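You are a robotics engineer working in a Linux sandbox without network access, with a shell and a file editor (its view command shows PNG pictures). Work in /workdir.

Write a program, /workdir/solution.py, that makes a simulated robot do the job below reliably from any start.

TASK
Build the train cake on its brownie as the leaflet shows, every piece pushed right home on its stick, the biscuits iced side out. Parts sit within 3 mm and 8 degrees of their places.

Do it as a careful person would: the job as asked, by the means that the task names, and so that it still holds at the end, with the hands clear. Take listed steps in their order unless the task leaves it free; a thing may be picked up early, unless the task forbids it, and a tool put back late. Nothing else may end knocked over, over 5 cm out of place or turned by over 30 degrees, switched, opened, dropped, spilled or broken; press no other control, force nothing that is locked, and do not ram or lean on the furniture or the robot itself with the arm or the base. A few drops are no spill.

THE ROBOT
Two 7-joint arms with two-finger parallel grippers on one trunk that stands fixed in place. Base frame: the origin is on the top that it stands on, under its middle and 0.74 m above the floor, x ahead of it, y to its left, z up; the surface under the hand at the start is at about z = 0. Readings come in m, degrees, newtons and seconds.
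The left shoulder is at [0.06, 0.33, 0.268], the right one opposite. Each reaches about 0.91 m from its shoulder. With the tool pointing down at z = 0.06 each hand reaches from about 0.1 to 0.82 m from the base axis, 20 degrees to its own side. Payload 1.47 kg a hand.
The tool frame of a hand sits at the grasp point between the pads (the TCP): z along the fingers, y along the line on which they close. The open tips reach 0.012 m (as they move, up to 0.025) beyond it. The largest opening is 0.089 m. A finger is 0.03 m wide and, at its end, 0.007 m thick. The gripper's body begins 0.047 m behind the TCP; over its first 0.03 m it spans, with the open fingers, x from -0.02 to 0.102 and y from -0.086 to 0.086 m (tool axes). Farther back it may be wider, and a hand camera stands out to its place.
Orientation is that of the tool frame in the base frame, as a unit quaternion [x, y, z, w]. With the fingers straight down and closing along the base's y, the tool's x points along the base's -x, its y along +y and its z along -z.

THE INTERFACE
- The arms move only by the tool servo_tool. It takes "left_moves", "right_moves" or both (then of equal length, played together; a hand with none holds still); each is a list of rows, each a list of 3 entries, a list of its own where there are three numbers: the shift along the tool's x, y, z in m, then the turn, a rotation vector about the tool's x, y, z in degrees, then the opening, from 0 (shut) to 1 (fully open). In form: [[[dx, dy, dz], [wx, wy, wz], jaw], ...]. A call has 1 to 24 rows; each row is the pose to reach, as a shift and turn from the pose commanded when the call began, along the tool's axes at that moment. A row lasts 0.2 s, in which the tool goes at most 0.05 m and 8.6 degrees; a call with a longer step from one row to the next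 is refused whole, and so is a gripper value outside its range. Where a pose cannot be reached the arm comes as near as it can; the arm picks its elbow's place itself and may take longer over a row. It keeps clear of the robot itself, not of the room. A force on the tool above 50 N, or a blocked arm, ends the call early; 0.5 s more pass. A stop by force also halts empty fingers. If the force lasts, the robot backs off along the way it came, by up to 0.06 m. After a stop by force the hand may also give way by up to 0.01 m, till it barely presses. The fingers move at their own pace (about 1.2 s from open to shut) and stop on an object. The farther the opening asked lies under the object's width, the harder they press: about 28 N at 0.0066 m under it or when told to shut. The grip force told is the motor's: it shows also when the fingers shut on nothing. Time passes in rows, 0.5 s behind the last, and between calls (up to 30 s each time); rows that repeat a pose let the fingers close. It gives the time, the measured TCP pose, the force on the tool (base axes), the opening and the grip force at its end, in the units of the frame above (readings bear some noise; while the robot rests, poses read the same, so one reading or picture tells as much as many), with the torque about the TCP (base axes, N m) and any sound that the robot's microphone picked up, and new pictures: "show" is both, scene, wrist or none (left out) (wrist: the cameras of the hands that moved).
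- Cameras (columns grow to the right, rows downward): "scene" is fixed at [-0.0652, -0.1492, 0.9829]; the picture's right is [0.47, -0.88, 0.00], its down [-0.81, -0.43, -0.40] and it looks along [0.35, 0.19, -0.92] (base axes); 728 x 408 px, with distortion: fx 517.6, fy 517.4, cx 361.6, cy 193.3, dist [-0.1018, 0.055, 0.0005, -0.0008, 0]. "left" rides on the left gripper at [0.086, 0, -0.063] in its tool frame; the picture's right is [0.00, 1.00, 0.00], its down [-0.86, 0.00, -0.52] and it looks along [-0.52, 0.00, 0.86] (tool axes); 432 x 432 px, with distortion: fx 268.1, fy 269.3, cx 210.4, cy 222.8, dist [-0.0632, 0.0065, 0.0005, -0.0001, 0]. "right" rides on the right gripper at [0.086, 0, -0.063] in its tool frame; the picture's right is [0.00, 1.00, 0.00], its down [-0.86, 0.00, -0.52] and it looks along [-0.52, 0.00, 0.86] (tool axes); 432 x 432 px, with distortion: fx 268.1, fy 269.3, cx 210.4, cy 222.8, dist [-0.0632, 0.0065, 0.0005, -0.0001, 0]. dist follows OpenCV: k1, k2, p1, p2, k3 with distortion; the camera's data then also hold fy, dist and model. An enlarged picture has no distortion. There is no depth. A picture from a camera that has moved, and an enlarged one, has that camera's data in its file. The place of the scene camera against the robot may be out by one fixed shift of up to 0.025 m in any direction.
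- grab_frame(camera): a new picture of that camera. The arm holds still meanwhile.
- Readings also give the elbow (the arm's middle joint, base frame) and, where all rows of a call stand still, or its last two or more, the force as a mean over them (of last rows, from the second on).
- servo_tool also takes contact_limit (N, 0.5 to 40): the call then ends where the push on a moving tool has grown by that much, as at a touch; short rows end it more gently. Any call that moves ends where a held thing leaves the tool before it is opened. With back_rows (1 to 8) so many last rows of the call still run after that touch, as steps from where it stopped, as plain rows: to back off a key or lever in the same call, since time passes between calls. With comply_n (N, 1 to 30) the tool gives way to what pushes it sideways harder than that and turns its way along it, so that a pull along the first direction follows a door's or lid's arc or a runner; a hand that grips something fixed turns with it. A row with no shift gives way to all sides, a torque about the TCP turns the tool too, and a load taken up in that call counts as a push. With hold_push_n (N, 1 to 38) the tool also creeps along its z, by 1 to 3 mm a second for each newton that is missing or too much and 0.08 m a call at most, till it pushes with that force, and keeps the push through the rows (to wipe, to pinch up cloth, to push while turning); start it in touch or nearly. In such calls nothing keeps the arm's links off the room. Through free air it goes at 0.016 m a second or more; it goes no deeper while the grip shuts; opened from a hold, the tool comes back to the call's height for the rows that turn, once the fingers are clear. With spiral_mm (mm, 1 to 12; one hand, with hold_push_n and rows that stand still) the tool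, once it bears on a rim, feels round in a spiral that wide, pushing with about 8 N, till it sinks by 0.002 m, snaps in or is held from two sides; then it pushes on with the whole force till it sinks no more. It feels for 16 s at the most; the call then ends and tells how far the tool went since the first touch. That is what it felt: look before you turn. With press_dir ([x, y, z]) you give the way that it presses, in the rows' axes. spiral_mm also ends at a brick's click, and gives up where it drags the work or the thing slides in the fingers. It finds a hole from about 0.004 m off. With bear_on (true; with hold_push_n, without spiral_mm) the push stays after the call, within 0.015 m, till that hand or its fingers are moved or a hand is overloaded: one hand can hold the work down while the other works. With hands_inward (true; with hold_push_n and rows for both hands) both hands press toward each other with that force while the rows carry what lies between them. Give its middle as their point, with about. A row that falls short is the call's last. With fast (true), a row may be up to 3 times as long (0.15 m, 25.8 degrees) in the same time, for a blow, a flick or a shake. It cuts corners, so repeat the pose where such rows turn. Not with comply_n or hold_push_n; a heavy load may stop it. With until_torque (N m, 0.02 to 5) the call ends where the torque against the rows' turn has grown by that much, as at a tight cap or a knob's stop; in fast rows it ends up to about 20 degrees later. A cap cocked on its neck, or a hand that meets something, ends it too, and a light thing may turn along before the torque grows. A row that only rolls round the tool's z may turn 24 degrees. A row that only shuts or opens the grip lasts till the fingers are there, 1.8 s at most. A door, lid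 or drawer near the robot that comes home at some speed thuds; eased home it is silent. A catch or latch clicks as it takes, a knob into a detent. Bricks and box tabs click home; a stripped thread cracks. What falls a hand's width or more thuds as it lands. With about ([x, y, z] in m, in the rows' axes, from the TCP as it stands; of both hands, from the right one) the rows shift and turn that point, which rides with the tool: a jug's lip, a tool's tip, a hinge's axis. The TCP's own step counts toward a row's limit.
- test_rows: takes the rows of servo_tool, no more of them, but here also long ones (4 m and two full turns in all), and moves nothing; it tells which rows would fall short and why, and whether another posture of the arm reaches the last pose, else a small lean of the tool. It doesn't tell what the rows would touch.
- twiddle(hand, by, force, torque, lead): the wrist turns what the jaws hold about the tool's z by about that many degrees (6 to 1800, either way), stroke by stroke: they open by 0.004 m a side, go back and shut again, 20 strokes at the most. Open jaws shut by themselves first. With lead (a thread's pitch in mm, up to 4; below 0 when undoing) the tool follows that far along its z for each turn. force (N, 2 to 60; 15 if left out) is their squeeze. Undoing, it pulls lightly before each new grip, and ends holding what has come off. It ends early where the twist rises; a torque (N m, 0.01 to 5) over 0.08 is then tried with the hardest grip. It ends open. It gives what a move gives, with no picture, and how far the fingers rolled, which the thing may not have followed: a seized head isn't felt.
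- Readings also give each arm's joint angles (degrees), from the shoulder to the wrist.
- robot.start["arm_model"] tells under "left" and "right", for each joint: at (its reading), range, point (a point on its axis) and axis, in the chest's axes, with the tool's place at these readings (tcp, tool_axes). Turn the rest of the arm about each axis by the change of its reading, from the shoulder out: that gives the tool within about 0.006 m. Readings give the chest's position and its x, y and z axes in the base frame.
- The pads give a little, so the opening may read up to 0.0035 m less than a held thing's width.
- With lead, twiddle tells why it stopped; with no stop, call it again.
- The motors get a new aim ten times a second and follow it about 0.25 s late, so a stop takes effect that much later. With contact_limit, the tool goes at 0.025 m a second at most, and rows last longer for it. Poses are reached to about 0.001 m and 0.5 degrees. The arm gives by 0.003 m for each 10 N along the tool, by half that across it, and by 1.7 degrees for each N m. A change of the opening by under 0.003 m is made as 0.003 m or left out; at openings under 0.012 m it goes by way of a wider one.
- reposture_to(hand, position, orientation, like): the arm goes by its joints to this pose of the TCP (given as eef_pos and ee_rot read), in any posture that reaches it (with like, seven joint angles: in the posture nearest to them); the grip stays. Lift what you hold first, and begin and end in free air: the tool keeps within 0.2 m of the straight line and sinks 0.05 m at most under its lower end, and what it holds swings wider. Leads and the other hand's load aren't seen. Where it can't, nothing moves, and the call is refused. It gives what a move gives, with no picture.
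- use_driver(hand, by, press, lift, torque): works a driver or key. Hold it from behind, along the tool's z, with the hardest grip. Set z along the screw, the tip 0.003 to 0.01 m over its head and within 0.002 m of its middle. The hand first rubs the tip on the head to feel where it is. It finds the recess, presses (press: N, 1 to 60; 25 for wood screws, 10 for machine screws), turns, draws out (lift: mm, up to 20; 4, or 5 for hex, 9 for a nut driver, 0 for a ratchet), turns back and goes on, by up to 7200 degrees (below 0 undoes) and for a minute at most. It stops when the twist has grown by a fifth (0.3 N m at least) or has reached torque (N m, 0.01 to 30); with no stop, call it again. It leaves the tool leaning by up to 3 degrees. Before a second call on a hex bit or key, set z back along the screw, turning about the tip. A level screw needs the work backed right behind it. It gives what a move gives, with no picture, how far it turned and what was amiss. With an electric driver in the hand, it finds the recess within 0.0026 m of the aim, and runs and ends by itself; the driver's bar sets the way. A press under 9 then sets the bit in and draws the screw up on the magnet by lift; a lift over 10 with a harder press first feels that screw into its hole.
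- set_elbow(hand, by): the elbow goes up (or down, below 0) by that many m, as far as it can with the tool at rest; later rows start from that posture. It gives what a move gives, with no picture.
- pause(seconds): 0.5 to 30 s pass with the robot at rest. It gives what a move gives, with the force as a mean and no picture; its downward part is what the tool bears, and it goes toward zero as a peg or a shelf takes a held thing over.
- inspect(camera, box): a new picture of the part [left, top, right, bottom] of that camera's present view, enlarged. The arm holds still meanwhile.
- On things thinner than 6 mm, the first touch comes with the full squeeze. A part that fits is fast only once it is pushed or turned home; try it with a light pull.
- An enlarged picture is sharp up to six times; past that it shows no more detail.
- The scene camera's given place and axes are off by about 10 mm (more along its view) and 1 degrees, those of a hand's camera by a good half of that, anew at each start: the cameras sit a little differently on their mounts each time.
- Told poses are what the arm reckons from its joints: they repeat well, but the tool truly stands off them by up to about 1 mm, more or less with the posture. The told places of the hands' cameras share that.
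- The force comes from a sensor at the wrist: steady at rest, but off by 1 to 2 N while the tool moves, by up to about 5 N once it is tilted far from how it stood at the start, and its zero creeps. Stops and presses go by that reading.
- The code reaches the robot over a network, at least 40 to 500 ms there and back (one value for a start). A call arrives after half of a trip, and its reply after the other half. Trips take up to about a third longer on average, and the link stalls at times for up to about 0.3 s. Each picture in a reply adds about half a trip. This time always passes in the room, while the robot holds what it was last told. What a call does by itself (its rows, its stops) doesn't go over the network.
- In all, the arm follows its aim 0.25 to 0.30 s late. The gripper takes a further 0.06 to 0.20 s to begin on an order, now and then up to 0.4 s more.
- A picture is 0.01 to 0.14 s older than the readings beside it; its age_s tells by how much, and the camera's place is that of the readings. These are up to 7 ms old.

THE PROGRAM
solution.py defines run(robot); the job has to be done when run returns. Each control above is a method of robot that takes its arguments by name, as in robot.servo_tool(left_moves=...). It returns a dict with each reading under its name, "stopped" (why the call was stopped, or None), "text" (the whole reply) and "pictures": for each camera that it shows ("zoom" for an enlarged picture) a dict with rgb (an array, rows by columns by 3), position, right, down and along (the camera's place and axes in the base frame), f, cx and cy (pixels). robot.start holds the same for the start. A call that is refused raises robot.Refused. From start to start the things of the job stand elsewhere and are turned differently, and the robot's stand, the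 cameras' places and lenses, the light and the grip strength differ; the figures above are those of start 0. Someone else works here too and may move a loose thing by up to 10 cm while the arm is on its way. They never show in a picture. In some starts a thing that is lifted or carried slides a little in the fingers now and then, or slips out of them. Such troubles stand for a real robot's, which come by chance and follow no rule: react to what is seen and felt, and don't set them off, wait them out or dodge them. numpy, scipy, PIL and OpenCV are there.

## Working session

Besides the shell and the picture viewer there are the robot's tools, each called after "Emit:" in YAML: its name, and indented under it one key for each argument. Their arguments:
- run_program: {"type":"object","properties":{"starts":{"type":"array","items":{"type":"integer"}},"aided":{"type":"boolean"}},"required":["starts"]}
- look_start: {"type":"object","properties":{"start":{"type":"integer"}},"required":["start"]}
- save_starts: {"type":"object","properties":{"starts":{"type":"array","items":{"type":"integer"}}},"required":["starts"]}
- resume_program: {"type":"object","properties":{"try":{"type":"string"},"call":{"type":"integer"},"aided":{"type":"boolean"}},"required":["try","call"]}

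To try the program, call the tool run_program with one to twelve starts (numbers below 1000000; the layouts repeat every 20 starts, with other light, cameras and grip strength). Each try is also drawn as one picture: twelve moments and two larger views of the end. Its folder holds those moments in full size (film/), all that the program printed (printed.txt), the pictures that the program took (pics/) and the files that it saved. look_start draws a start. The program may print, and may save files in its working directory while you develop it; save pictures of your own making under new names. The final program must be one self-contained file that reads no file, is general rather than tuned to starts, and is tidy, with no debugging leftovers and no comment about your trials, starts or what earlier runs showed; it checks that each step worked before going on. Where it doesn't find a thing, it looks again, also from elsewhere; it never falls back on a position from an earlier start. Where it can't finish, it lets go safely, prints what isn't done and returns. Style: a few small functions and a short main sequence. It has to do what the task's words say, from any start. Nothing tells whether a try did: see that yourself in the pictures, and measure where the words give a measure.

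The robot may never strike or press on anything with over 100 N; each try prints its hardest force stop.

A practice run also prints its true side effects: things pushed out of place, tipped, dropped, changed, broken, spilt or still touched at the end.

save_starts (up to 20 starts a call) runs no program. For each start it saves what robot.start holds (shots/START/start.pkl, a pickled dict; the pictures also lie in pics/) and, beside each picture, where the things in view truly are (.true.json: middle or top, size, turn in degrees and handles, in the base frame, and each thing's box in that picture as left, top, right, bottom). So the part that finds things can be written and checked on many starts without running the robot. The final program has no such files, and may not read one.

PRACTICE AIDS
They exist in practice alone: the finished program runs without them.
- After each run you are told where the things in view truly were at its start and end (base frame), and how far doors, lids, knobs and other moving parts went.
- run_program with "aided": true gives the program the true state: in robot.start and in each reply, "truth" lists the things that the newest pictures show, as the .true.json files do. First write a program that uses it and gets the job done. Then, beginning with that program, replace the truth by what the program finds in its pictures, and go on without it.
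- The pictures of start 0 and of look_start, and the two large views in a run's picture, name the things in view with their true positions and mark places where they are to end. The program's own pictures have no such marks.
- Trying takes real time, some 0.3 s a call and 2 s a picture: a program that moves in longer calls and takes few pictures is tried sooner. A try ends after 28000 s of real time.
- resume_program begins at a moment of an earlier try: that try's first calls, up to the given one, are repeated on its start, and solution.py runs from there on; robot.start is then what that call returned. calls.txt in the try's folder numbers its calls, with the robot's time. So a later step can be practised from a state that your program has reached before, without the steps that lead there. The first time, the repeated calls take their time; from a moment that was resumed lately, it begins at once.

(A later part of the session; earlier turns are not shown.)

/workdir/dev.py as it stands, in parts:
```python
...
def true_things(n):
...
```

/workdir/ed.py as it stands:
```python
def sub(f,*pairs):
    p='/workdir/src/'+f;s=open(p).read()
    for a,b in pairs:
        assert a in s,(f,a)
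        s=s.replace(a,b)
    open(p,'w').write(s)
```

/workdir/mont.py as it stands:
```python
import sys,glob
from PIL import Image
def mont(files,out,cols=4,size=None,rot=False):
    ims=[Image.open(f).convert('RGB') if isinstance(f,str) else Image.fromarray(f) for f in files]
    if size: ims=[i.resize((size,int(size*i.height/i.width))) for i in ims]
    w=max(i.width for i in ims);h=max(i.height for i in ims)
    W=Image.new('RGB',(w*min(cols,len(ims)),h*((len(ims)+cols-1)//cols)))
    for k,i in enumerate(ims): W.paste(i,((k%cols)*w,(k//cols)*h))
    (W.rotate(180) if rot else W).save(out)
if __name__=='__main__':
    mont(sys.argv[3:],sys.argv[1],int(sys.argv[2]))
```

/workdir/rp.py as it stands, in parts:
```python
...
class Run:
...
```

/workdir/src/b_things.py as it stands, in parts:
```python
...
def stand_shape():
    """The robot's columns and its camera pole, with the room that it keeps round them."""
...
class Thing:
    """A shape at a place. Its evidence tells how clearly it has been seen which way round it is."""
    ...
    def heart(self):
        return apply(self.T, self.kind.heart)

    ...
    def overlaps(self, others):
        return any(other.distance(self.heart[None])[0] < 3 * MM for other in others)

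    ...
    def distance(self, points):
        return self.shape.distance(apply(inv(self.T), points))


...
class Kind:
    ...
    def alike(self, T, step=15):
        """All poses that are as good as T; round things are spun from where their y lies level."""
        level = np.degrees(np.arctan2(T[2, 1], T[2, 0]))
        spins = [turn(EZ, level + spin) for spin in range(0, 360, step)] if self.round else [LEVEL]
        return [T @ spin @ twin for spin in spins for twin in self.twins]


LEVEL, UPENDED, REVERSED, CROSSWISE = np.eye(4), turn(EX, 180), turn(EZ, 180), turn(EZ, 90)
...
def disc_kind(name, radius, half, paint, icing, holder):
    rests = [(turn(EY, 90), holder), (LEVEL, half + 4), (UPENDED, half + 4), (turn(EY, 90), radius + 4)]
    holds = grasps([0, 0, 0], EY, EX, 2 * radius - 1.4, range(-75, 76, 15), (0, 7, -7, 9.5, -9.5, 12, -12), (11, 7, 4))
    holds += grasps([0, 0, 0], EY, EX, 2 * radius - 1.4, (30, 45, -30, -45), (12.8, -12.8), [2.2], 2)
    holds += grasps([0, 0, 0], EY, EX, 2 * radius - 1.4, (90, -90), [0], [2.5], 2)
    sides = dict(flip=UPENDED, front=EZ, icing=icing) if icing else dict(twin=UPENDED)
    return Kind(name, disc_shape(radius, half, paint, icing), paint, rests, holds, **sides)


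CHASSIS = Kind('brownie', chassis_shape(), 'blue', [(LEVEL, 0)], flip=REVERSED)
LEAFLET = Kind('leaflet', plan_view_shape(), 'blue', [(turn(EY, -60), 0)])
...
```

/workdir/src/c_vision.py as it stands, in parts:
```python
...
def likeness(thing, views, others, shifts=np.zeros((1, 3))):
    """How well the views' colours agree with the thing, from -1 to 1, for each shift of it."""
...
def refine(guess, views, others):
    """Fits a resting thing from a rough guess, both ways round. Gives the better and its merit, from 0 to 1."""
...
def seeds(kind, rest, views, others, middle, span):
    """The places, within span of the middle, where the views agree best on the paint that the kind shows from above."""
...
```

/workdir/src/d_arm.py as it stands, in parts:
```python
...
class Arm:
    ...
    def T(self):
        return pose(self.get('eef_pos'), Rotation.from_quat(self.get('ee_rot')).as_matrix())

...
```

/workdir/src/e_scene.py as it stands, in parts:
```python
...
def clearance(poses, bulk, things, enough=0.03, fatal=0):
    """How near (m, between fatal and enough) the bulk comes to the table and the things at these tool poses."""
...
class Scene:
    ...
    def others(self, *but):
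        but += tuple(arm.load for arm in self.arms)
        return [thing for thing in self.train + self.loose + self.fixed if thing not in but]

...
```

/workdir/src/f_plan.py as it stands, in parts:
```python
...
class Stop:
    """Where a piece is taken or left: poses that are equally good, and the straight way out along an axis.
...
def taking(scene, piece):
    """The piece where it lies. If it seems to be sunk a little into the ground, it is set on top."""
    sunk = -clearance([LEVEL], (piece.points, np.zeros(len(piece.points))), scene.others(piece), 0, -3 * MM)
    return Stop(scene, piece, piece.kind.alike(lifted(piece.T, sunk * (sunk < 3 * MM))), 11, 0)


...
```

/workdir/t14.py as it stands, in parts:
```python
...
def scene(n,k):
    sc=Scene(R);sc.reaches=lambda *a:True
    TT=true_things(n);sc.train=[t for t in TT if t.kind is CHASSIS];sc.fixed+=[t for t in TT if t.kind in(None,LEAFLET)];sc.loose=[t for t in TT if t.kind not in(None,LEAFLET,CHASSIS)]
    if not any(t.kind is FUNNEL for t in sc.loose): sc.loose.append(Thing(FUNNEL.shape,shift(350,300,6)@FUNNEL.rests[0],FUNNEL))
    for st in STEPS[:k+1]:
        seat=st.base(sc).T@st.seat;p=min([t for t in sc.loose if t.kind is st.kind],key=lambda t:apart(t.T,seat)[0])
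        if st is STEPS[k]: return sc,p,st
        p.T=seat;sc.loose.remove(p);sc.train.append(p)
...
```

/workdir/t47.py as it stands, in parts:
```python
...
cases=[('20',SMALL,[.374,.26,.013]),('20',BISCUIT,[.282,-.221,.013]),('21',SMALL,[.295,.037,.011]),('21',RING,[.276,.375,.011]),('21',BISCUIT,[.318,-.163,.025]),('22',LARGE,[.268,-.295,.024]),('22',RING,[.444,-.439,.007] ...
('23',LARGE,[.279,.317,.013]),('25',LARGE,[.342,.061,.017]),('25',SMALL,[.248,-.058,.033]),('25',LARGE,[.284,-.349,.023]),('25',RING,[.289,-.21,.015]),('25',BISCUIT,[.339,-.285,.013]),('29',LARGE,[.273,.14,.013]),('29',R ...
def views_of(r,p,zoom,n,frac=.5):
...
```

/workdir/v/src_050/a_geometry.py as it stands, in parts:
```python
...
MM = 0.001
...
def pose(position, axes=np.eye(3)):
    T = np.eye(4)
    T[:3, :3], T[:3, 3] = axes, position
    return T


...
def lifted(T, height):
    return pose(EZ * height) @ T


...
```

```bash
cd /workdir; cat src/g_job.py debug.py
```

```text
# ---------------------------------------------------------------- taking and leaving a piece

def grip(arm, piece, width):
    """Closes the fingers on a piece, which they bring to their middle. A grip that is too light is made anew."""
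    for more in (0, 0.9):
        if more:
            arm.set_jaw(width + 11 * MM)
        arm.set_jaw(width - (piece.kind.squeeze + more) * MM)
        if arm.steady_grip() >= piece.kind.least:
            break
    if not arm.gripping():
        arm.set_jaw(width + 11 * MM)
        raise Trouble(f'the fingers found no {piece.kind.name}')
    arm.load, arm.held, arm.width = piece, inv(arm.T) @ piece.T, width
    arm.held[1, 3] -= apply(arm.held, piece.kind.heart)[1]


def release(arm):
    """Opens the fingers and draws them back from the piece."""
    arm.load = None
    arm.set_jaw(arm.width + 6 * MM)
    arm.move(arm.aim @ shift(0, 0, -45), step=0.01)


def come_down(scene, arm, T, thing):
    """Brings the hand to a pose near a thing, unless the thing is seen from above to have been moved."""
    *way, _ = scene.way(arm, T)
    if apart(arm.aim, T)[0] > 0.06:
        scene.make_room(arm)
        arm.move(*way)
        scene.confirm(thing, arm.look(thing))
        arm.move(T, step=0.02)
    else:
        scene.travel(arm, T)


def close_in(arm, T):
    """Slides the open fingers round a piece. If their tips meet the ground just before, they stay a little higher."""
    try:
        arm.move(T @ shift(0, 0, -30), T, step=0.005, contact_limit=5)
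    except Trouble:
        note('  touched', (arm.T - T)[:3, 3] * 1e3, arm.get('contact_force'))
        if apart(arm.T, T)[0] > 3 * MM:
            raise
        arm.move(lifted(arm.T, MM))


def take(scene, arm, piece, grasp):
    """Brings the hand over a piece, makes sure that it is still there, and grips it."""
    arm.set_jaw(grasp.width + 11 * MM)
    come_down(scene, arm, piece.T @ grasp.T @ shift(0, 0, -45), piece)
    view = arm.look(piece)
    piece.T, arm.aim = scene.confirm(piece, view), arm.T
    dump(view, [piece], scene.others(piece))
    try:
        close_in(arm, piece.T @ grasp.T)
        grip(arm, piece, grasp.width)
    except Trouble:
        arm.refused.append(piece.T @ grasp.T)
        arm.move(arm.aim @ shift(0, 0, -45), step=0.01)
        raise


def sight_load(scene, arm):
    """Sees how the piece sits in the fingers. A hard one slides along them or downward; a soft one also swivels."""
    piece, closing = arm.load, arm.held[1, :3]
    squash = pose(0, np.eye(3) - piece.kind.soft * max(0, 1 - arm.get('opening') / arm.width) * np.outer(closing, closing))
    views, pads, finds = [arm.look(piece)], arm.T @ shift(0, 0, 18), []
    slides = [(0, 0, 0, 1.5), (0, 0, 0, 4), (0, 0, 0, 8), (0, 4, 0, 3), (0, 9, 0, 5), (0, -6, 0, 5)]
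    if piece.kind.soft:
        slides += [(7, 0, 0, 5), (-7, 0, 0, 5)] + [(0, 0, angle, 6 if abs(angle) > 20 else 4) for angle in (12, -12, 28, -28)]
    doubt = (3 if piece.kind.soft else 0.15 + 2 * abs(arm.T[2, 0]), 0.5, 3, 2, 8, 2)
    for x, z, angle, reach in slides:
        guess = piece.at(pads @ shift(x, 0, z) @ turn(EY, angle) @ inv(pads) @ arm.T @ arm.held @ squash)
        finds.append(fit(guess, views, scene.others(), doubt, np.geomspace(reach, 0.5, 6), pads[:3, :3]))
        if finds[-1][1] > 0.88:
            break
    found, quality = max(finds, key=lambda find: find[1] + 0.04 * (find is finds[0]))
    T = found.T @ inv(squash)
    if piece.kind is BOILER:
        T, contrast = roll_by_holes(T, views[0])
        note('  holes', contrast)
        quality *= contrast > 0.2
    note('  in hand', quality, len(finds), Thing(piece.shape, inv(arm.T) @ T), piece.at(arm.held), arm.get('grasp_force'))
    dump(views[0], [found])
    if quality < 0.25 or not arm.gripping():
        raise Trouble(f'the {piece.kind.name} is not to be seen in the fingers')
    piece.T, arm.held = T, inv(arm.T) @ T
    if piece.kind.pegged and (quality < 0.6 or steepness(inv(arm.held)) > 0.87):
        raise Trouble(f'the stick of the {piece.kind.name} is not to be seen')


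def pick_up(scene, piece, plan):
    """Takes and lifts a piece, then sees how it sits in the fingers, and which way round."""
    arm, piece.T = plan.arm, plan.places[0]
    take(scene, arm, piece, plan.grasp)
    arm.move(lifted(arm.aim, 0.035), step=0.005)
    sight_load(scene, arm)
    if piece.kind.front is not None:
        scene.accept(piece, piece, [arm.look(piece)])
        arm.held = inv(arm.T) @ piece.T


def feel_along(arm, home, axis, start, end, limit):
    """Slides the load along the axis from start to end, in mm before the tool pose home, till it meets limit (N).

    It gives way to what pushes it sideways. Returns how far out it stopped.
    """
    arm.rest()
    idle, give, out = arm.get('contact_force'), np.zeros(3), start
    while out > end:
        out = max(end, out - (1.5 if out < 3.5 else min(out - 3, 3 if start - out < 11 else 20)))
        for _ in range(3):
            arm.move(pose(axis * out * MM + give) @ home)
            force = arm.get('contact_force') - idle
            push = force @ axis
            sideways = force - push * axis
            give += sideways * 0.25 * MM * (np.linalg.norm(sideways) > 1)
            note('    out', out, 'push', push, 'side', sideways, 'g', arm.get('grasp_force'), (arm.T - arm.aim)[:3, 3] * 1e3)
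            if push < limit or np.linalg.norm(sideways) < max(1.5, 0.5 * push):
                break
        if push > limit:
            break
    note('  felt to', out)
    return out


def lay_down(scene, arm):
    """Lays the load down where there is room, if possible in the way from which it is best taken."""
    piece = arm.load
    if plan := choose_laying(scene, piece):
        home = plan.places[0] @ inv(arm.held)
    else:
        spot = roomy_spots(scene, piece)[0]
        home = hand_pose(0, np.degrees(rotvec(arm.bearing(spot)[:3, :3])[2]))
        home = pose(spot + [0, 0, 0.006 - apply(home, arm.bulk()[0])[:, 2].min()]) @ home
    scene.travel(arm, lifted(home, 0.04))
    arm.move(lifted(home, 0.006), step=0.005, contact_limit=5)
    feel_along(arm, lifted(home, -0.006), EZ, 12, -6, 1.2)
    release(arm)


def free_hands(scene):
    """After trouble: lays down what a hand still holds, and notes where a lost piece will have fallen."""
    for arm in scene.arms:
        with contextlib.suppress(Trouble):
            if arm.load and arm.gripping():
                lay_down(scene, arm)
        with contextlib.suppress(Trouble):
            if arm.load and not arm.gripping():
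                arm.load.T, arm.load.evidence = pose(arm.load.centre * [1, 1, 0]) @ arm.load.kind.rests[0], 0
                release(arm)
            scene.rise(arm)


# ---------------------------------------------------------------- the job

HOME = 1.5  # how far (mm) a piece may seem to stand off its seat


class Step:
    """A piece's seat on the brownie or the boiler (mm). It slides on against its own z, over a travel (mm).

    Let go of up to so many mm short of the seat, it still stays on.
    """

    def __init__(self, name, kind, on, position, attitude, travel, short):
        self.name, self.kind, self.on, self.seat = name, kind, on, shift(position) @ attitude
        self.travel, self.shorts = travel, (0, 0.68 * short, short)

    def base(self, scene):
        return next(thing for thing in scene.train if thing.kind is self.on)


STEPS = [Step('front right wheel', SMALL, CHASSIS, (47, -42.7, 36.4), turn(EX, 90), 16.3, 8),
         Step('rear right wheel', LARGE, CHASSIS, (-57, -42.7, 42.4), turn(EX, 90), 16.3, 8),
         Step('front left wheel', SMALL, CHASSIS, (47, 42.7, 36.4), turn(EX, -90), 16.3, 8),
         Step('rear left wheel', LARGE, CHASSIS, (-57, 42.7, 42.4), turn(EX, -90), 16.3, 8),
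         Step('right buffer', RING, CHASSIS, (91.1, -21, 38.1), turn(EY, 90), 19.4, 9.5),
         Step('left buffer', RING, CHASSIS, (91.1, 21, 38.1), turn(EY, 90), 19.4, 9.5),
         Step('boiler', BOILER, CHASSIS, (25, 0, 80.2), LEVEL, 22.4, 10),
         Step('boiler door', BISCUIT, BOILER, (56.8, 0, 2), turn(EY, 90), 16, 8),
         Step('cab', CAB, CHASSIS, (-60, 0, 56), LEVEL, 81.4, 10),
         Step('roof', ROOF, CHASSIS, (-60, 0, 124.3), LEVEL, 13.5, 6),
         Step('dome', GUMDROP, BOILER, (-27, 0, 25.8), LEVEL, 20, 12),
         Step('funnel', FUNNEL, BOILER, (27, 0, 26), LEVEL, 20, 12)]

BOILER_SEAT = next(step.seat for step in STEPS if step.kind is BOILER)


def sight_base(scene, base, views):
    """Corrects the place of the brownie or the boiler from views of it; tells whether it is still there."""
    guess = base if base.kind is CHASSIS else base.at(scene.train[0].T @ BOILER_SEAT)
    finds = []
    for doubt, reaches in ((2, (5, 3, 2, 1.2, 0.7)), (8, (13, 10, 7, 4, 2, 1.2, 0.7))):
        finds.append(fit(guess, views, scene.others(base), (doubt, doubt, 0.7, 0.2, 0.2, 0.7 * doubt), reaches, base.T[:3, :3]))
        if finds[0][1] > 0.75:
            break
    found, quality = max(finds, key=lambda find: find[1] + 0.05 * (find is finds[0]))
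    note('  base', quality, found, guess, [find[1] * 100 for find in finds])
    dump(views[0], [found], scene.others(base))
    if quality > 0.35:
        scene.put(base, found.T)
    return quality > 0.35


def line_up(scene, arm, step):
    """Brings the load before the tip of its stick. Gives the piece's seat, and how far short (mm) the hand must stop."""
    base = step.base(scene)
    for _ in range(5):
        for short in step.shorts:
            stop = seating(scene, arm.load, step, short)
            if plan := choose(scene, stop):
                break
        else:
            break
        place = inv(base.T) @ plan.places[0]
        planned = stop.path(base.T @ place @ inv(arm.held))[0]
        try:
            come_down(scene, arm, lifted(planned, 0.03), scene.train[0])
            sight_load(scene, arm)
            if not sight_base(scene, base, [arm.look(base)]):
                raise Moved(f'the {base.kind.name} has been moved')
        except Moved:
            scene.locate(scene.train[0])
            continue
        before = stop.path(base.T @ place @ inv(arm.held))[0]
        if within(before, planned, 6, 6):
            arm.aim = arm.T
            arm.move(lifted(before, 0.03), before, step=0.005, contact_limit=5)
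            return pose(-stop.axis * short * MM) @ base.T @ place, short
    raise Trouble(f'the {step.name} cannot be lined up')


def slide_on(scene, arm, step, home, axis, short):
    """Slides the load along its stick; tells whether it went on. A piece that can swivel is watched for a miss."""
    start, entered, held = step.travel + 5, step.travel - 6, arm.held
    try:
        if arm.load.kind.pegged:
            out = feel_along(arm, home, axis, start, entered, 2.3)
            sight_load(scene, arm)
            if out > entered or not within(arm.held, held, 4, 14):
                return False
            start = entered
        return feel_along(arm, home, axis, start, short or -3, 2.3) < step.travel - 7
    except Trouble:
        if arm.gripping():
            arm.move(pose(axis * (step.travel + 5) * MM) @ home, step=0.004)
        raise


def leave_on(scene, arm):
    """Lets go of the load, which counts as part of the train till its seat is checked."""
    scene.loose.remove(arm.load)
    scene.train.append(arm.load)
    release(arm)


def push_on(scene, arm, step):
    """Puts the load on its stick, and lets go of it once it is as far on as the hand can bring it."""
    base, piece, start = step.base(scene), arm.load, step.travel + 5
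    for _ in range(3):
        seat, short = line_up(scene, arm, step)
        seat = inv(base.T) @ seat
        sight_load(scene, arm)
        sight_base(scene, base, [arm.look(base)])
        home, axis, arm.aim = base.T @ seat @ inv(arm.held), (base.T @ step.seat)[:3, 2], arm.T
        if not within(pose(axis * start * MM) @ home, arm.T, 10, 10):
            continue
        arm.move(pose(axis * start * MM) @ home)
        if slide_on(scene, arm, step, home, axis, short):
            return leave_on(scene, arm)
        arm.move(pose(axis * start * MM) @ home, step=0.004)
    raise Trouble(f'the {step.name} does not go on')


def push_home(scene, piece, step, gap):
    """Grips a piece that stands off its seat by gap (mm) anew, sets it straight and pushes it home."""
    plan = choose(scene, seating(scene, piece, step))
    if plan is None:
        raise Trouble(f'the {step.name} cannot be reached')
    arm, seat, axis = plan.arm, plan.places[0], (step.base(scene).T @ step.seat)[:3, 2]
    piece.T = min(piece.kind.alike(piece.T), key=lambda T: apart(T, seat)[1])
    take(scene, arm, piece, plan.grasp._replace(T=inv(piece.T) @ pose(axis * gap * MM) @ seat @ plan.grasp.T))
    try:
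        if not piece.kind.soft:
            sight_load(scene, arm)
            arm.move(pose(piece.T[:3, 3], seat[:3, :3]) @ inv(arm.held))
        feel_along(arm, pose(-axis * gap * MM) @ arm.aim, axis, gap, -3, 3.2)
    finally:
        release(arm)


def standing_off(scene, piece, step, views, least):
    """How far (mm) a piece stands off its seat; infinite unless the least share of its edges shows it on its stick."""
    seat, others, finds = step.base(scene).T @ step.seat, scene.others(piece), []
    place = min(piece.kind.alike(seat), key=lambda T: apart(T, piece.T)[1])
    for gap, reach in ((0, 1.5), (0, 4), (4, 4), (8, 4), (12, 4)):
        guess = piece.at(pose(seat[:3, 2] * gap * MM) @ place)
        finds.append(fit(guess, views, others, (0.7, 0.7, 4, 3, 3, 2), np.geomspace(reach, 0.6, 5), seat[:3, :3]))
        if finds[-1][1] > 0.85:
            break
    found, quality = max(finds, key=lambda find: find[1])
    note('  seated', step.name, quality, len(finds), inv(place) @ found.T)
    dump(views[0], [found], others)
    if quality < least:
        return np.inf
    piece.T = found.T
    return (inv(seat) @ found.T)[2, 3] / MM


def check_seat(scene, piece, step):
    """How far (mm) a piece stands off its seat: seen from where a hand is, and from better places if in doubt."""
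    base, arm = step.base(scene), min(scene.arms, key=lambda arm: apart(arm.T, piece.T)[0])
    sight_base(scene, base, [arm.look(base)])
    gap = standing_off(scene, piece, step, [arm.look(piece)], 0.55)
    if gap > HOME:
        wide, close = zip(*[(arm.look(base), arm.look(piece)) for arm in scene.circle(piece.centre, 0.25, 2, piece)])
        if not sight_base(scene, base, wide):
            scene.locate(scene.train[0])
            raise Trouble('the brownie has been moved')
        gap = standing_off(scene, piece, step, close, 0.7 if piece.kind is GUMDROP else 0.45)
    return gap


def move_aside(scene, piece):
    """Lays a piece down at a roomy spot, if a hand can take it; tells whether it could."""
    if plan := choose_laying(scene, piece, taking(scene, piece)):
        pick_up(scene, piece, plan)
        lay_down(scene, plan.arm)
    return plan is not None


def nudge(scene, piece):
    """Pushes a piece into the open with the shut fingers, if they get behind it; tells whether they do."""
    if plan := choose_push(scene, piece):
        arm, (above, behind, end), push = plan
        note('  nudge', arm.side, behind, push * 1e3)
        arm.set_jaw(0)
        come_down(scene, arm, above, piece)
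        with contextlib.suppress(Trouble):
            arm.move(behind, end, step=0.005, contact_limit=4)
            piece.T = pose(push) @ piece.T
        arm.move(pose(-0.1 * push) @ arm.aim, lifted(arm.aim, 0.1), step=0.01)
    return plan is not None


def make_way(scene, piece, seat):
    """Frees a piece that no grasp brings to its seat: shifts the piece itself, or what lies next to it or to the seat."""
    crowded = piece.centre[None] if choose(scene, seat) else seat.places[:1, :3, 3]
    near = sorted(set(scene.loose) - {piece}, key=lambda thing: thing.distance(crowded)[0])[:1]
    things = [thing for thing in [piece] + near if thing.distance(crowded)[0] < piece.shape.radius + 0.05]
    for shift_it, thing in itertools.product((move_aside, nudge), things):
        if thing is not piece:
            scene.locate(thing)
        if shift_it(scene, thing):
            return
    raise Trouble(f'the {piece.kind.name} is out of reach')


def bring(scene, piece, step):
    """Puts a piece on its stick or, where no grasp serves for that, makes way for the next try."""
    scene.locate_with_neighbours(piece)
    start = taking(scene, piece)
    for short in sorted(step.shorts, reverse=piece.kind is CAB):  # a deep hold on the cab ends above the boiler
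        if plan := choose(scene, start, seating(scene, piece, step, short)):
            pick_up(scene, piece, plan)
            return push_on(scene, plan.arm, step)
    make_way(scene, piece, seating(scene, piece, step))


def mount(scene, piece, step):
    """Works on a step till its piece is seen to be home."""
    for _ in range(12):
        try:
            if piece in scene.loose:
                bring(scene, piece, step)
            if piece in scene.train:
                gap = check_seat(scene, piece, step)
                if gap <= HOME:
                    return
                if gap < np.inf:
                    push_home(scene, piece, step, gap)
                else:
                    scene.train.remove(piece)
                    scene.loose.append(piece)
        except Trouble as trouble:
            note('TROUBLE', trouble)
            arm, seat = scene.holder(piece), step.base(scene).T @ step.seat
            with contextlib.suppress(Trouble):
                if arm and piece in scene.loose and np.hypot(*(piece.T - seat)[:2, 3]) < 0.025 and not arm.gripping():
                    piece.T = seat
                    leave_on(scene, arm)
            free_hands(scene)
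    raise Trouble(f'the {step.name} could not be put on')


def allot(scene):
    """The piece for each step: of two alike, the nearer one."""
    pieces = {}
    for step in STEPS:
        spare = [piece for piece in scene.loose if piece.kind is step.kind and piece not in pieces.values()]
        pieces[step] = min(spare, key=lambda piece: apart(piece.T, scene.train[0].T @ step.seat)[0])
    return pieces


def unseated(scene, pieces):
    """Looks at the train from both sides; gives the steps whose pieces do not seem to be home."""
    brownie = scene.train[0]
    views = [scene.glance(arm, brownie.centre, azimuth, 25, 0.3) for arm in scene.arms for azimuth in (40, 110)]
    sight_base(scene, brownie, views)
    return [step for step, piece in pieces.items() if standing_off(scene, piece, step, views, 0.35) > 2]


def run(robot):
    scene, todo = Scene(robot), list(STEPS)
    try:
        scene.survey([step.kind for step in STEPS])
        pieces = allot(scene)
        for final in (False, True):
            while todo:
                note('=====', todo[0].name, scene.arms[0].read['time'], scene.arms[1].read['time'])
                mount(scene, pieces[todo[0]], todo[0])
                todo.pop(0)
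            todo = [] if final else unseated(scene, pieces)
    except Trouble as trouble:
        print(f'Stopped: {trouble}. Not done: {", ".join(step.name for step in todo)}.')
    with contextlib.suppress(Trouble):
        free_hands(scene)
        scene.make_room()




# ---------------------------------------------------------------- development only
import time as _time, pickle as _pickle
_D = {}
_N = [0]; _T0 = _time.time(); _LOG = open('log.txt', 'w')


def _fmt(x, previous):
    if isinstance(x, Thing):
        if isinstance(previous, Thing):
            return 'd' + _fmt(pose((previous.T - x.T)[:3, 3], previous.T[:3, :3] @ inv(x.T[:3, :3])), None)
        return '@' + _fmt(x.centre * 1e3, None)
    if isinstance(x, np.ndarray) and x.shape == (4, 4):
        if x[2, 2] < -0.2:
            return '<%s az %.0f lean %.0f to %.0f>' % (_fmt(x[:3, 3] * 1e3, None), np.degrees(np.arctan2(x[1, 0], x[0, 0])), np.degrees(np.arccos(min(1, -x[2, 2]))), np.degrees(np.arctan2(-x[1, 2], -x[0, 2])))
        return '<%s %s>' % (_fmt(x[:3, 3] * 1e3, None), _fmt(np.degrees(rotvec(x[:3, :3])), None))
    if isinstance(x, (np.ndarray, list)) and np.ndim(x): return '[' + ' '.join('%.1f' % v for v in x) + ']'
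    if isinstance(x, (float, np.floating, np.ndarray)): return '%.2f' % x
    return str(x)


def note(*items, level=1):
    print('%4.0f' % (_time.time() - _T0), *[_fmt(x, p) for x, p in zip(items, (None,) + items)], file=_LOG, flush=True)


def dump(view, things, others=()):
    im = np.clip((view.tone / 16) ** 2 - 6, 0, 255).astype(np.uint8).copy()
    for t in things:
        for u, v in view.project(visible_edges(t, view, others)[0]):
            cv2.circle(im, (int(u * 16), int(v * 16)), 12, (0, 255, 255), -1, cv2.LINE_AA, 4)
    _N[0] += 1
    tag = lambda t: (t.kind.name if t.kind else None, t.T)
    _D[_N[0]] = dict(told=view.told, T=view.T, f=view.f, hand=(view.hand[0].T, view.hand[0].shape.boxes[0][0][1] * 2), load=[tag(t) for t in view.hand[1:]], things=[tag(t) for t in things], others=[tag(t) for t in others], eye=inv(view.told) @ view.T, balance=view.balance)
    _pickle.dump(_D, open('dumps.pkl', 'wb'))
    cv2.imwrite('d%03d.jpg' % _N[0], im[..., ::-1]); print('     (d%03d)' % _N[0], file=_LOG)
cv2.setNumThreads(1)
try:
    import threadpoolctl; threadpoolctl.threadpool_limits(1)
except Exception as _e:
    import os as _os; print('threads', _os.environ.get('OMP_NUM_THREADS'), _os.environ.get('OPENBLAS_NUM_THREADS'), file=_LOG)

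_init = View.__init__
def _init2(self, picture, eye, balance, hand):
    _init(self, picture, eye, balance, hand); self.balance = balance
View.__init__ = _init2

_run = run
def run(robot):
    try:
        _run(robot)
    except Exception:
        import traceback; print(traceback.format_exc(), file=_LOG, flush=True); print('CRASH, see log')
```

```bash
cd /workdir; export OMP_NUM_THREADS=1 OPENBLAS_NUM_THREADS=1; cat t36.py; cat t47.py; cat dev.py | head -80
```

```text
from t14 import *
import t14
def chain(sc,p,st):
    out=[]
    for _ in range(3):
        start=taking(sc,p)
        for short in sorted(st.shorts,reverse=p.kind is CAB):
            end=seating(sc,p,st,short)
            if plan:=choose(sc,start,end): return out+['SEAT short %g '%short+desc(plan,(start,end))]
        if plan:=choose_laying(sc,p,start): out.append('lay');p.T=plan.places[1]
        else: break
    return out+['FAIL']
for n in map(int,sys.argv[2:]):
    for k in map(int,sys.argv[1].split(',')):
        try: sc,p,st=scene(n,k);t=time.time()
        except ValueError: continue
        print(n,np.round(sc.train[0].T[:2,3]*1e3),st.name,' -> '.join(chain(sc,p,st)),'%.0fs'%(time.time()-t),flush=True)
from rp import *
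cases=[('20',SMALL,[.374,.26,.013]),('20',BISCUIT,[.282,-.221,.013]),('21',SMALL,[.295,.037,.011]),('21',RING,[.276,.375,.011]),('21',BISCUIT,[.318,-.163,.025]),('22',LARGE,[.268,-.295,.024]),('22',RING,[.444,-.439,.007]),
('23',LARGE,[.279,.317,.013]),('25',LARGE,[.342,.061,.017]),('25',SMALL,[.248,-.058,.033]),('25',LARGE,[.284,-.349,.023]),('25',RING,[.289,-.21,.015]),('25',BISCUIT,[.339,-.285,.013]),('29',LARGE,[.273,.14,.013]),('29',RING,[.126,.363,.007]),('29',RING,[.17,.01,.019])]
def views_of(r,p,zoom,n,frac=.5):
    out=[];last=None
    for f in r.files[int(len(r.files)*frac):]:
        if 'scene' in f: continue
        if 'zoom' not in f: last='left' if 'left' in f else 'right'
        if ('zoom' in f)!=zoom or last is None: continue
        q=json.load(open(f[:-4]+'.json'));T=camera_pose(q);x=apply(inv(T),p)
        if not .18<x[2]<.42: continue
        u,v=q['cx']+q['f']*x[0]/x[2],q['cy']+q['f']*x[1]/x[2]
        if abs(u-216)<110 and abs(v-(216 if zoom else 160))<(110 if zoom else 80): out.append((np.hypot(u-216,v-190),f,last,unit(T[:3,3]-p)))
    sel=[]
    for _,f,side,d in sorted(out,key=lambda o:o[0]):
        if all(d@e<.85 for *_,e in sel) and len(sel)<n: sel.append((f,side,d))
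    return [r.view(f,side,.0) for f,side,_ in sel]
if __name__=='__main__':
  ims=[]
  for i in map(int,sys.argv[1:]):
    s,kind,p=cases[i];p=np.array(p);r=Run('051_start'+s);TT=true_things(r.n)
    O=[t for t in TT if t.kind in (CHASSIS,LEAFLET,None)]+[Thing(stand_shape(),LEVEL)]
    V=views_of(r,p,False,3,.15);t0=time.time()
    th,m=search(kind,V,O,p[:2],(.1,.1))
    print(i,s,kind.name,len(V),'%.2f'%m,th and np.round((th.centre-p)*1e3),th and np.round(th.T[:3,2],2),'%.0fs'%(time.time()-t0),flush=True)
    for v in V[:2]:
        u,w=v.project(p).astype(int)*3;im=np.pad(overlay(v,[th] if th else [],3),((120,120),(120,120),(0,0)));ims.append(im[w:w+240,u:u+240,::-1])
    ims+=[np.zeros((240,240,3),np.uint8)]*(2-len(V[:2]))
  ims+=[ims[0]*0]*(-len(ims)%6)
  cv2.imwrite('v/a%s.jpg'%sys.argv[1],np.vstack([np.hstack(ims[i:i+6]) for i in range(0,len(ims),6)]))
import pickle,json,glob,time,sys
from mont import mont
exec(''.join(open(f).read() for f in sorted(glob.glob('/workdir/src/*.py'))))
note=lambda *a,**k:None
np.set_printoptions(precision=2,suppress=True,linewidth=200)
def truth(n):
    out={}
    for f in glob.glob(f'/workdir/shots/{n%20}/pics/*.true.json'):
        for t in json.load(open(f))['things']: out[(t['name'],tuple(t['centre']))]=t
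    return list(out.values())
def true_things(n):
    out=[]
    for t in truth(n):
        c,Y,nm=np.array(t['centre']),turn(EZ,t['yaw']-90),t['name']
        P=pose(c)@Y
        if 'chassis' in nm: out.append(Thing(CHASSIS.shape,P@shift(0,0,-69),CHASSIS))
        for key,k in(('large',LARGE),('small',SMALL),('ring',RING),('chocolate biscuit',BISCUIT)):
            if nm.startswith(key): out.append(Thing(k.shape,P@turn(EY,90),k))
        if 'boiler' in nm: out.append(Thing(BOILER.shape,P@shift(-8,0,-.5),BOILER))
        if 'cab' in nm: out.append(Thing(CAB.shape,P@shift(0,0,-34),CAB))
        if 'roof' in nm: out.append(Thing(ROOF.shape,P@shift(0,0,-11),ROOF))
        if 'gum' in nm: out.append(Thing(GUMDROP.shape,P@turn(EY,-t['tilt']),GUMDROP))
        if 'funnel' in nm: out.append(Thing(FUNNEL.shape,P@turn(EY,t['tilt'])@shift(0,0,-10),FUNNEL))
        if 'board' in nm: out.append(Thing(board_shape(1 if 'first' in nm else -1),P@turn(EZ,180)@shift(0,0,-16)))
        if 'leaflet' in nm: out.append(Thing(leaflet_shape(40),P@turn(EZ,180)@shift(-96.5,0,-133)@turn(EY,-60),LEAFLET))
    return out
def overlay(view,things,scale=2,others=None):
    im=cv2.resize(np.clip((view.tone/16)**2-6,0,255).astype(np.uint8),None,fx=scale,fy=scale,interpolation=cv2.INTER_CUBIC)
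    for t in things:
        P=visible_edges(t,view,[o for o in (things if others is None else others) if o is not t])[0]
        for u,v in (view.project(P)+.5)*scale-.5: cv2.circle(im,(int(u*16),int(v*16)),int(7*scale),(0,255,255),-1,cv2.LINE_AA,4)
    return im
def show(name,T): print(name,T[:3,3]*1e3,Rotation.from_matrix(T[:3,:3]).as_euler('xyz',degrees=True))
def load(n):
    return pickle.load(open(sorted(glob.glob(f'/workdir/runs/01[678]_start{n}/shots.pkl'))[-1],'rb'))
def calibrated(n):
    import os
    f=f'/workdir/v/cal{n}.pkl';S=load(n);C=[t for t in true_things(n) if t.kind is CHASSIS][0]
    eyes=pickle.load(open(f,'rb')) if os.path.exists(f) else {}
    out={}
    for side in('left','right'):
        ss=[s for s in S if s['hand']==side];bal=white_balance(ss[0]['pic'])
        mk=lambda s,e:View(s['pic'],e,bal,[Thing(hand_shape(s['w']),s['T'])])
        if side not in eyes:
            V=[mk(s,np.eye(4)) for s in ss[:5]]
            c,q=fit(C,V,[],(20,20,2,.5,.5,10),(10,8,8,6,5,4,3,2,1.5,1,.7),calibrate=True)
            eyes[side]=inv(V[0].told)@V[0].T;print(n,side,'q %.2f'%q,'dC',(c.T-C.T)[:3,3]*1e3,'eye',eyes[side][:3,3]*1e3,np.degrees(rotvec(eyes[side][:3,:3])),bal)
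        out[side]=[mk(s,eyes[side]) for s in ss]
    pickle.dump(eyes,open(f,'wb'));return out
```

View /workdir/v/a0.jpg

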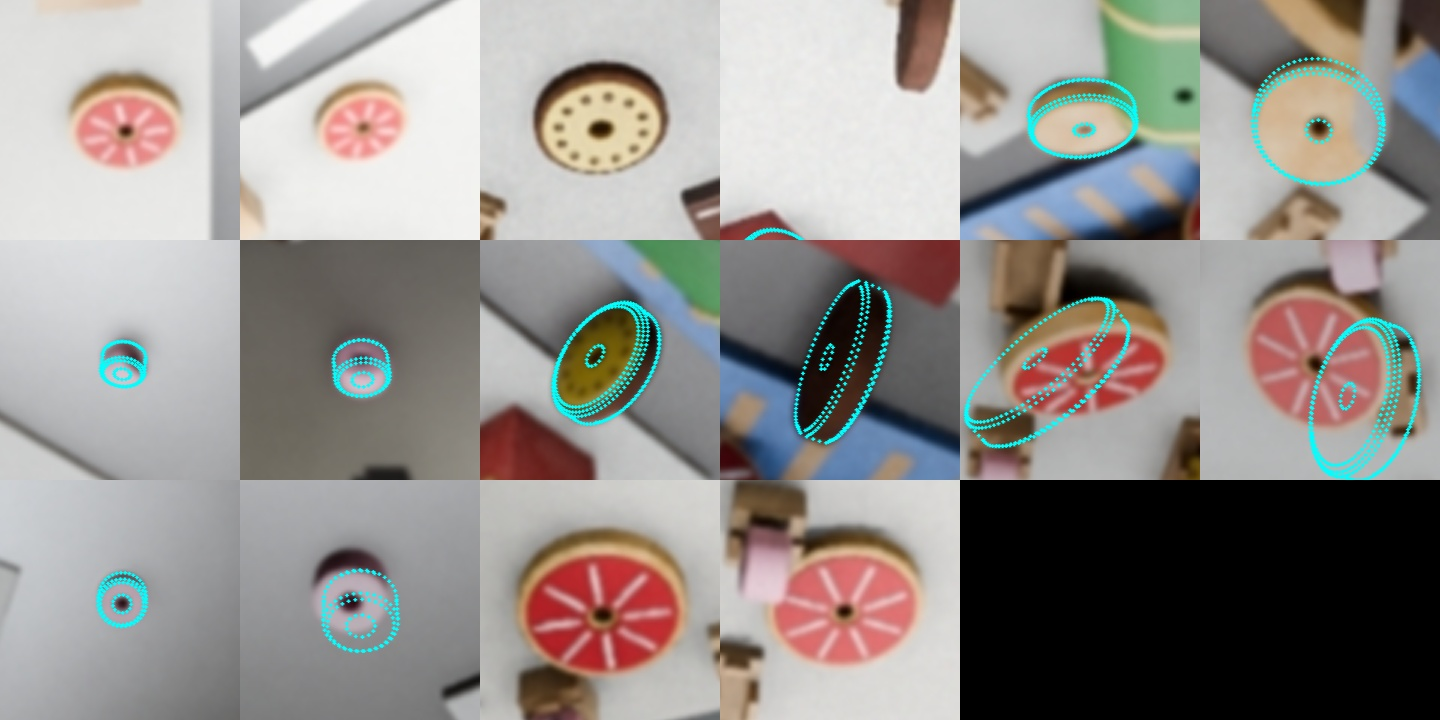

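```bash
cd /workdir; export OMP_NUM_THREADS=1 OPENBLAS_NUM_THREADS=1; cat > t48.py <<'E'
from t47 import *
for i in map(int,sys.argv[1:]):
    s,kind,p=cases[i];p=np.array(p);r=Run('051_start'+s);TT=true_things(r.n)
    O=[t for t in TT if t.kind in (CHASSIS,LEAFLET,None)]+[Thing(stand_shape(),LEVEL)]
    V=views_of(r,p,False,3,.15)
    for rest in kind.rests[1:3]:
        S=seeds(kind,rest,V,O,p[:2],(.1,.1))
        print(i,kind.name,'rest',rest[2,2],'seeds',np.round((S-p)*1e3).tolist())
        g=Thing(kind.shape,pose(np.r_[p[:2],0])@rest,kind)
        print('  like at truth',likeness(g,V,[]),[likeness(g,[v],[])[0].round(2) for v in V],'overlap',g.overlaps(O),[o.distance(g.heart[None])[0].round(4) for o in O])
        th,m=refine(g,V,O);print('  refine',m,np.round((th.centre-p)*1e3,1),th.T[:3,2])
E
python t48.py 0 1 7 13
```

```text
0 small wheel rest 1.0 seeds []
  like at truth [0.64] [np.float64(0.56), np.float64(0.61), np.float64(0.54)] overlap True [np.float64(0.1645), np.float64(0.0896), np.float64(0.3593), np.float64(0.0014), np.float64(0.2567)]
  refine 0.5947228809911681 [ 1.3 -0.2  1.1] [0. 0. 1.]
0 small wheel rest -1.0 seeds [[99.0, 83.0, -4.0]]
  like at truth [0.2] [np.float64(0.21), np.float64(0.18), np.float64(0.13)] overlap True [np.float64(0.1645), np.float64(0.0895), np.float64(0.3593), np.float64(0.0007), np.float64(0.2567)]
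  refine 0.5947228809911681 [ 1.3 -0.2  1.1] [0. 0. 1.]
1 chocolate biscuit rest 1.0 seeds []
  like at truth [0.45] [np.float64(0.61), np.float64(-0.04), np.float64(0.61)] overlap True [np.float64(0.166), np.float64(0.1608), np.float64(0.0008), np.float64(0.3606), np.float64(0.1823)]
  refine 0.4720674910494515 [-0.4 -0.4 -1.4] [ 0.04 -0.02  1.  ]
1 chocolate biscuit rest -1.0 seeds []
  like at truth [0.09] [np.float64(0.16), np.float64(-0.04), np.float64(0.11)] overlap True [np.float64(0.166), np.float64(0.1608), np.float64(0.0002), np.float64(0.3606), np.float64(0.1823)]
  refine 0.4720674910494515 [-0.4 -0.4 -1.4] [ 0.04 -0.02  1.  ]
7 large wheel rest 1.0 seeds []
  like at truth [0.63] [np.float64(0.55), np.float64(0.59), np.float64(0.53)] overlap True [np.float64(0.2083), np.float64(0.2419), np.float64(0.4238), np.float64(0.0014), np.float64(0.1544)]
  refine 0.5906018257934808 [-0.   0.9  1. ] [-0.    0.01  1.  ]
7 large wheel rest -1.0 seeds [[-40.0, 99.0, -4.0]]
  like at truth [0.12] [np.float64(0.1), np.float64(0.09), np.float64(0.1)] overlap True [np.float64(0.2083), np.float64(0.2419), np.float64(0.4238), np.float64(0.0007), np.float64(0.1544)]
  refine 0.5906018257934808 [-0.   0.9  1. ] [-0.    0.01  1.  ]
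13 large wheel rest 1.0 seeds []
  like at truth [0.16] [np.float64(0.14), np.float64(0.18), np.float64(0.09)] overlap True [np.float64(0.0522), np.float64(0.1698), np.float64(0.0014), np.float64(0.243), np.float64(0.2204)]
  refine 0.7731441091689422 [ 0.8 -0.1  1.7] [-0.   -0.01 -1.  ]
13 large wheel rest -1.0 seeds [[-7.0, -20.0, -4.0]]
  like at truth [0.75] [np.float64(0.65), np.float64(0.69), np.float64(0.57)] overlap True [np.float64(0.0522), np.float64(0.1697), np.float64(0.0007), np.float64(0.243), np.float64(0.2204)]
  refine 0.7731441091689422 [ 0.8 -0.1  1.7] [-0.   -0.01 -1.  ]
```

```bash
cd /workdir; export OMP_NUM_THREADS=1 OPENBLAS_NUM_THREADS=1; PYTHONPATH=. python - <<'E'
from ed import sub
sub('b_things.py',("(LEVEL, half + 4), (UPENDED, half + 4)","(LEVEL, half + 7), (UPENDED, half + 7)"))
E
(python t47.py 0 1 2 3 4 5 6 7 > v/o0.txt &  python t47.py 8 9 10 11 12 13 14 15 > v/o8.txt; wait); cat v/o0.txt v/o8.txt
```

```text
0 20 small wheel 3 0.60 [ 1. -0.  1.] [0. 0. 1.] 4s
1 20 chocolate biscuit 3 0.48 [-0. -0. -1.] [ 0.04 -0.02  1.  ] 5s
2 21 small wheel 3 0.57 [ 0.  1. -0.] [-0.07  0.18 -0.98] 2s
3 21 ring sweet 2 0.60 [1. 0. 2.] [ 0.04 -0.12  0.99] 1s
4 21 chocolate biscuit 3 0.63 [ 0.  0. -1.] [-1.   -0.07  0.02] 6s
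5 22 large wheel 3 0.43 [ 1. -1. -6.] [ 0.24 -0.14  0.96] 7s
6 22 ring sweet 3 0.24 [1. 1. 2.] [0.01 0.03 1.  ] 2s
7 23 large wheel 3 0.60 [0. 1. 1.] [-0.    0.01  1.  ] 5s
8 25 large wheel 3 0.31 [-4. -2.  8.] [-0.93 -0.37  0.08] 6s
9 25 small wheel 3 0.46 [-1. -0.  0.] [-1.    0.07  0.01] 6s
10 25 large wheel 3 0.37 [ 4. -1. -8.] [ 0.15  0.1  -0.98] 4s
11 25 ring sweet 3 0.40 [-1. -2.  0.] [-0.03  0.02  1.  ] 2s
12 25 chocolate biscuit 3 0.46 [-0. -1. -1.] [0.01 0.04 1.  ] 5s
13 29 large wheel 3 0.77 [ 1. -0.  2.] [-0.   -0.01 -1.  ] 5s
14 29 ring sweet 3 0.63 [ 1. -0.  1.] [-0.   -0.01  1.  ] 1s
15 29 ring sweet 3 0.00 None None 0s
```

```bash
cd /workdir; export OMP_NUM_THREADS=1 OPENBLAS_NUM_THREADS=1; cat t14.py | head -40; mkdir -p /tmp/old && cp t36.py t14.py mont.py /tmp/old/ && sed 's#/workdir/src/#/workdir/v/src_050/#; s#leaflet_shape(40)#leaflet_shape()#' dev.py > /tmp/old/dev.py; (cd /tmp/old; timeout 550 python t36.py 0,1,4,7,10,11 0 3 6 9 12 15 > /tmp/old/o.txt 2>&1) & timeout 550 python t36.py 0,1,4,7,10,11 0 3 6 9 12 15 > v/o.txt 2>&1; wait; diff <(sed 's/ [0-9]*s$//' /tmp/old/o.txt) <(sed 's/ [0-9]*s$//' v/o.txt); wc -l v/o.txt /tmp/old/o.txt
```

```text
"""planner chains from every rest: t14.py LAYOUT STEPINDEX [rests]"""
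from dev import *
class R:
    start=pickle.load(open('/workdir/shots/0/start.pkl','rb'))
def scene(n,k):
    sc=Scene(R);sc.reaches=lambda *a:True
    TT=true_things(n);sc.train=[t for t in TT if t.kind is CHASSIS];sc.fixed+=[t for t in TT if t.kind in(None,LEAFLET)];sc.loose=[t for t in TT if t.kind not in(None,LEAFLET,CHASSIS)]
    if not any(t.kind is FUNNEL for t in sc.loose): sc.loose.append(Thing(FUNNEL.shape,shift(350,300,6)@FUNNEL.rests[0],FUNNEL))
    for st in STEPS[:k+1]:
        seat=st.base(sc).T@st.seat;p=min([t for t in sc.loose if t.kind is st.kind],key=lambda t:apart(t.T,seat)[0])
        if st is STEPS[k]: return sc,p,st
        p.T=seat;sc.loose.remove(p);sc.train.append(p)
def desc(plan,stops):
    g=plan.grasp;out=plan.arm.side[0]+' g%s c%.1f'%(np.round(inv(g.T)[[0,2],3]*1e3).astype(int),g.cost)
    for s,pl in zip(stops,plan.places):
        T=pl@g.T;gi=[i for i,x in enumerate(s.grasps) if x is g][0];pi=np.argmin(abs(s.places-pl).sum((1,2)))
        out+=' (az %.0f lean %.0f s%.1f c%.1f)'%(np.degrees(np.arctan2(T[1,0],T[0,0])),np.degrees(np.arccos(min(1,-T[2,2]))),plan.arm.strain(T),s.crowds[gi,pi])
    return out
def chain(sc,p,st):
    out=[]
    for _ in range(3):
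        start=taking(sc,p)
        for short in sorted(st.shorts,reverse=p.kind is CAB):
            end=seating(sc,p,st,short)
            if plan:=choose(sc,start,end): return out+['SEAT short %g '%short+desc(plan,(start,end))]
        for (i,rest),yaws in itertools.product(enumerate(p.kind.rests),((90,-90),(60,120,-60,-120))):
            end=laying(sc,p,rest,yaws)
            if plan:=choose(sc,start,end): out.append('lay%d '%i+desc(plan,(start,end)));p.T=plan.places[1];break
        else: break
    return out+['FAIL']
if __name__=='__main__':
    n,k=int(sys.argv[1]),int(sys.argv[2])
    for i in (map(int,sys.argv[3:]) if len(sys.argv)>3 else range(len(STEPS[k].kind.rests))):
        for yaw in (20,130):
            sc,p,st=scene(n,k);t=time.time()
            if i>=0:
                rest=p.kind.rests[i];rest=pose([0,0,-p.at(rest).points[:,2].min()]-p.at(rest).centre*[1,1,0])@rest
                p.T=pose(roomy_spots(sc,p)[0])@turn(EZ,yaw)@rest
            elif yaw>20: continue
            print(n,st.name,'rest',i,'yaw',yaw,' -> '.join(chain(sc,p,st)),'%.0fs'%(time.time()-t),flush=True)
3c3
< 0 [253.  19.] right buffer SEAT short 0 l g[12 21] c3.5 (az -4 lean 15 s3.5 c0.9) (az 1 lean 0 s0.1 c0.8)
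---
> 0 [253.  19.] right buffer SEAT short 0 l g[12 21] c3.5 (az -4 lean 15 s3.5 c0.5) (az 1 lean 0 s0.1 c0.8)
9c9
< 3 [235.  28.] right buffer SEAT short 0 r g[-12  21] c3.5 (az 5 lean 0 s0.0 c0.1) (az 6 lean 0 s0.3 c0.8)
---
> 3 [235.  28.] right buffer SEAT short 0 r g[-12  18] c2.8 (az 5 lean 0 s0.0 c0.4) (az 6 lean 0 s0.3 c0.8)
15c15
< 6 [253.  21.] right buffer SEAT short 6.46 l g[10 21] c2.2 (az -4 lean 15 s0.4 c0.3) (az -2 lean 21 s0.8 c0.9)
---
> 6 [253.  21.] right buffer SEAT short 6.46 l g[10 21] c2.2 (az -4 lean 15 s0.4 c0.1) (az -2 lean 21 s0.8 c0.9)
21c21
< 9 [260.  14.] right buffer SEAT short 0 l g[-12  21] c3.5 (az -7 lean 15 s0.4 c1.0) (az 178 lean 21 s1.1 c1.1)
---
> 9 [260.  14.] right buffer SEAT short 0 l g[-12  21] c3.5 (az -7 lean 15 s0.4 c0.5) (az 178 lean 21 s1.1 c1.1)
25c25
< 12 [275. -77.] front right wheel SEAT short 0 r g[-10  12] c0.8 (az 179 lean 15 s1.9 c0.5) (az 78 lean 0 s0.1 c0.5)
---
> 12 [275. -77.] front right wheel SEAT short 0 r g[-10  12] c0.8 (az 179 lean 15 s1.9 c0.1) (az 78 lean 0 s0.1 c0.5)
29c29
< 15 [255.  93.] right buffer SEAT short 0 l g[-12  21] c3.5 (az 0 lean 15 s0.7 c0.9) (az -178 lean 0 s0.5 c0.8)
---
> 15 [255.  93.] right buffer SEAT short 0 l g[-12  21] c3.5 (az 0 lean 15 s0.7 c0.5) (az -178 lean 0 s0.5 c0.8)
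  32 v/o.txt
  32 /tmp/old/o.txt
  64 total
```

```bash
cd /workdir; export OMP_NUM_THREADS=1 OPENBLAS_NUM_THREADS=1; PYTHONPATH=. python - <<'E'
from ed import sub
sub('f_plan.py',('''    """The piece where it lies. If it seems to be sunk a little into the ground, it is set on top."""
    sunk = -clearance([LEVEL], (piece.points, np.zeros(len(piece.points))), scene.others(piece), 0, -3 * MM)
    return Stop(scene, piece, piece.kind.alike(lifted(piece.T, sunk * (sunk < 3 * MM))), 11, 0)''',
'''    """The piece where it lies. A flat one that seems to be sunk a little into the ground is set on top."""
    points = piece.points
    sunk = -clearance([LEVEL], (points, np.zeros(len(points))), scene.others(piece), 0, -3 * MM)
    raised = sunk if sunk < 3 * MM and np.ptp(points[:, 2]) < 16 * MM else 0
    return Stop(scene, piece, piece.kind.alike(lifted(piece.T, raised)), 11, 0)'''))
E
timeout 550 python t36.py 0,4 0 3 6 9 12 15 > v/o.txt 2>&1; grep -vxFf <(sed 's/ [0-9]*s$//' /tmp/old/o.txt) <(sed 's/ [0-9]*s$//' v/o.txt); wc -l v/o.txt; ./build.sh; rm -rf v/src_052; cp -r src v/src_052
```

```text
11 v/o.txt
```

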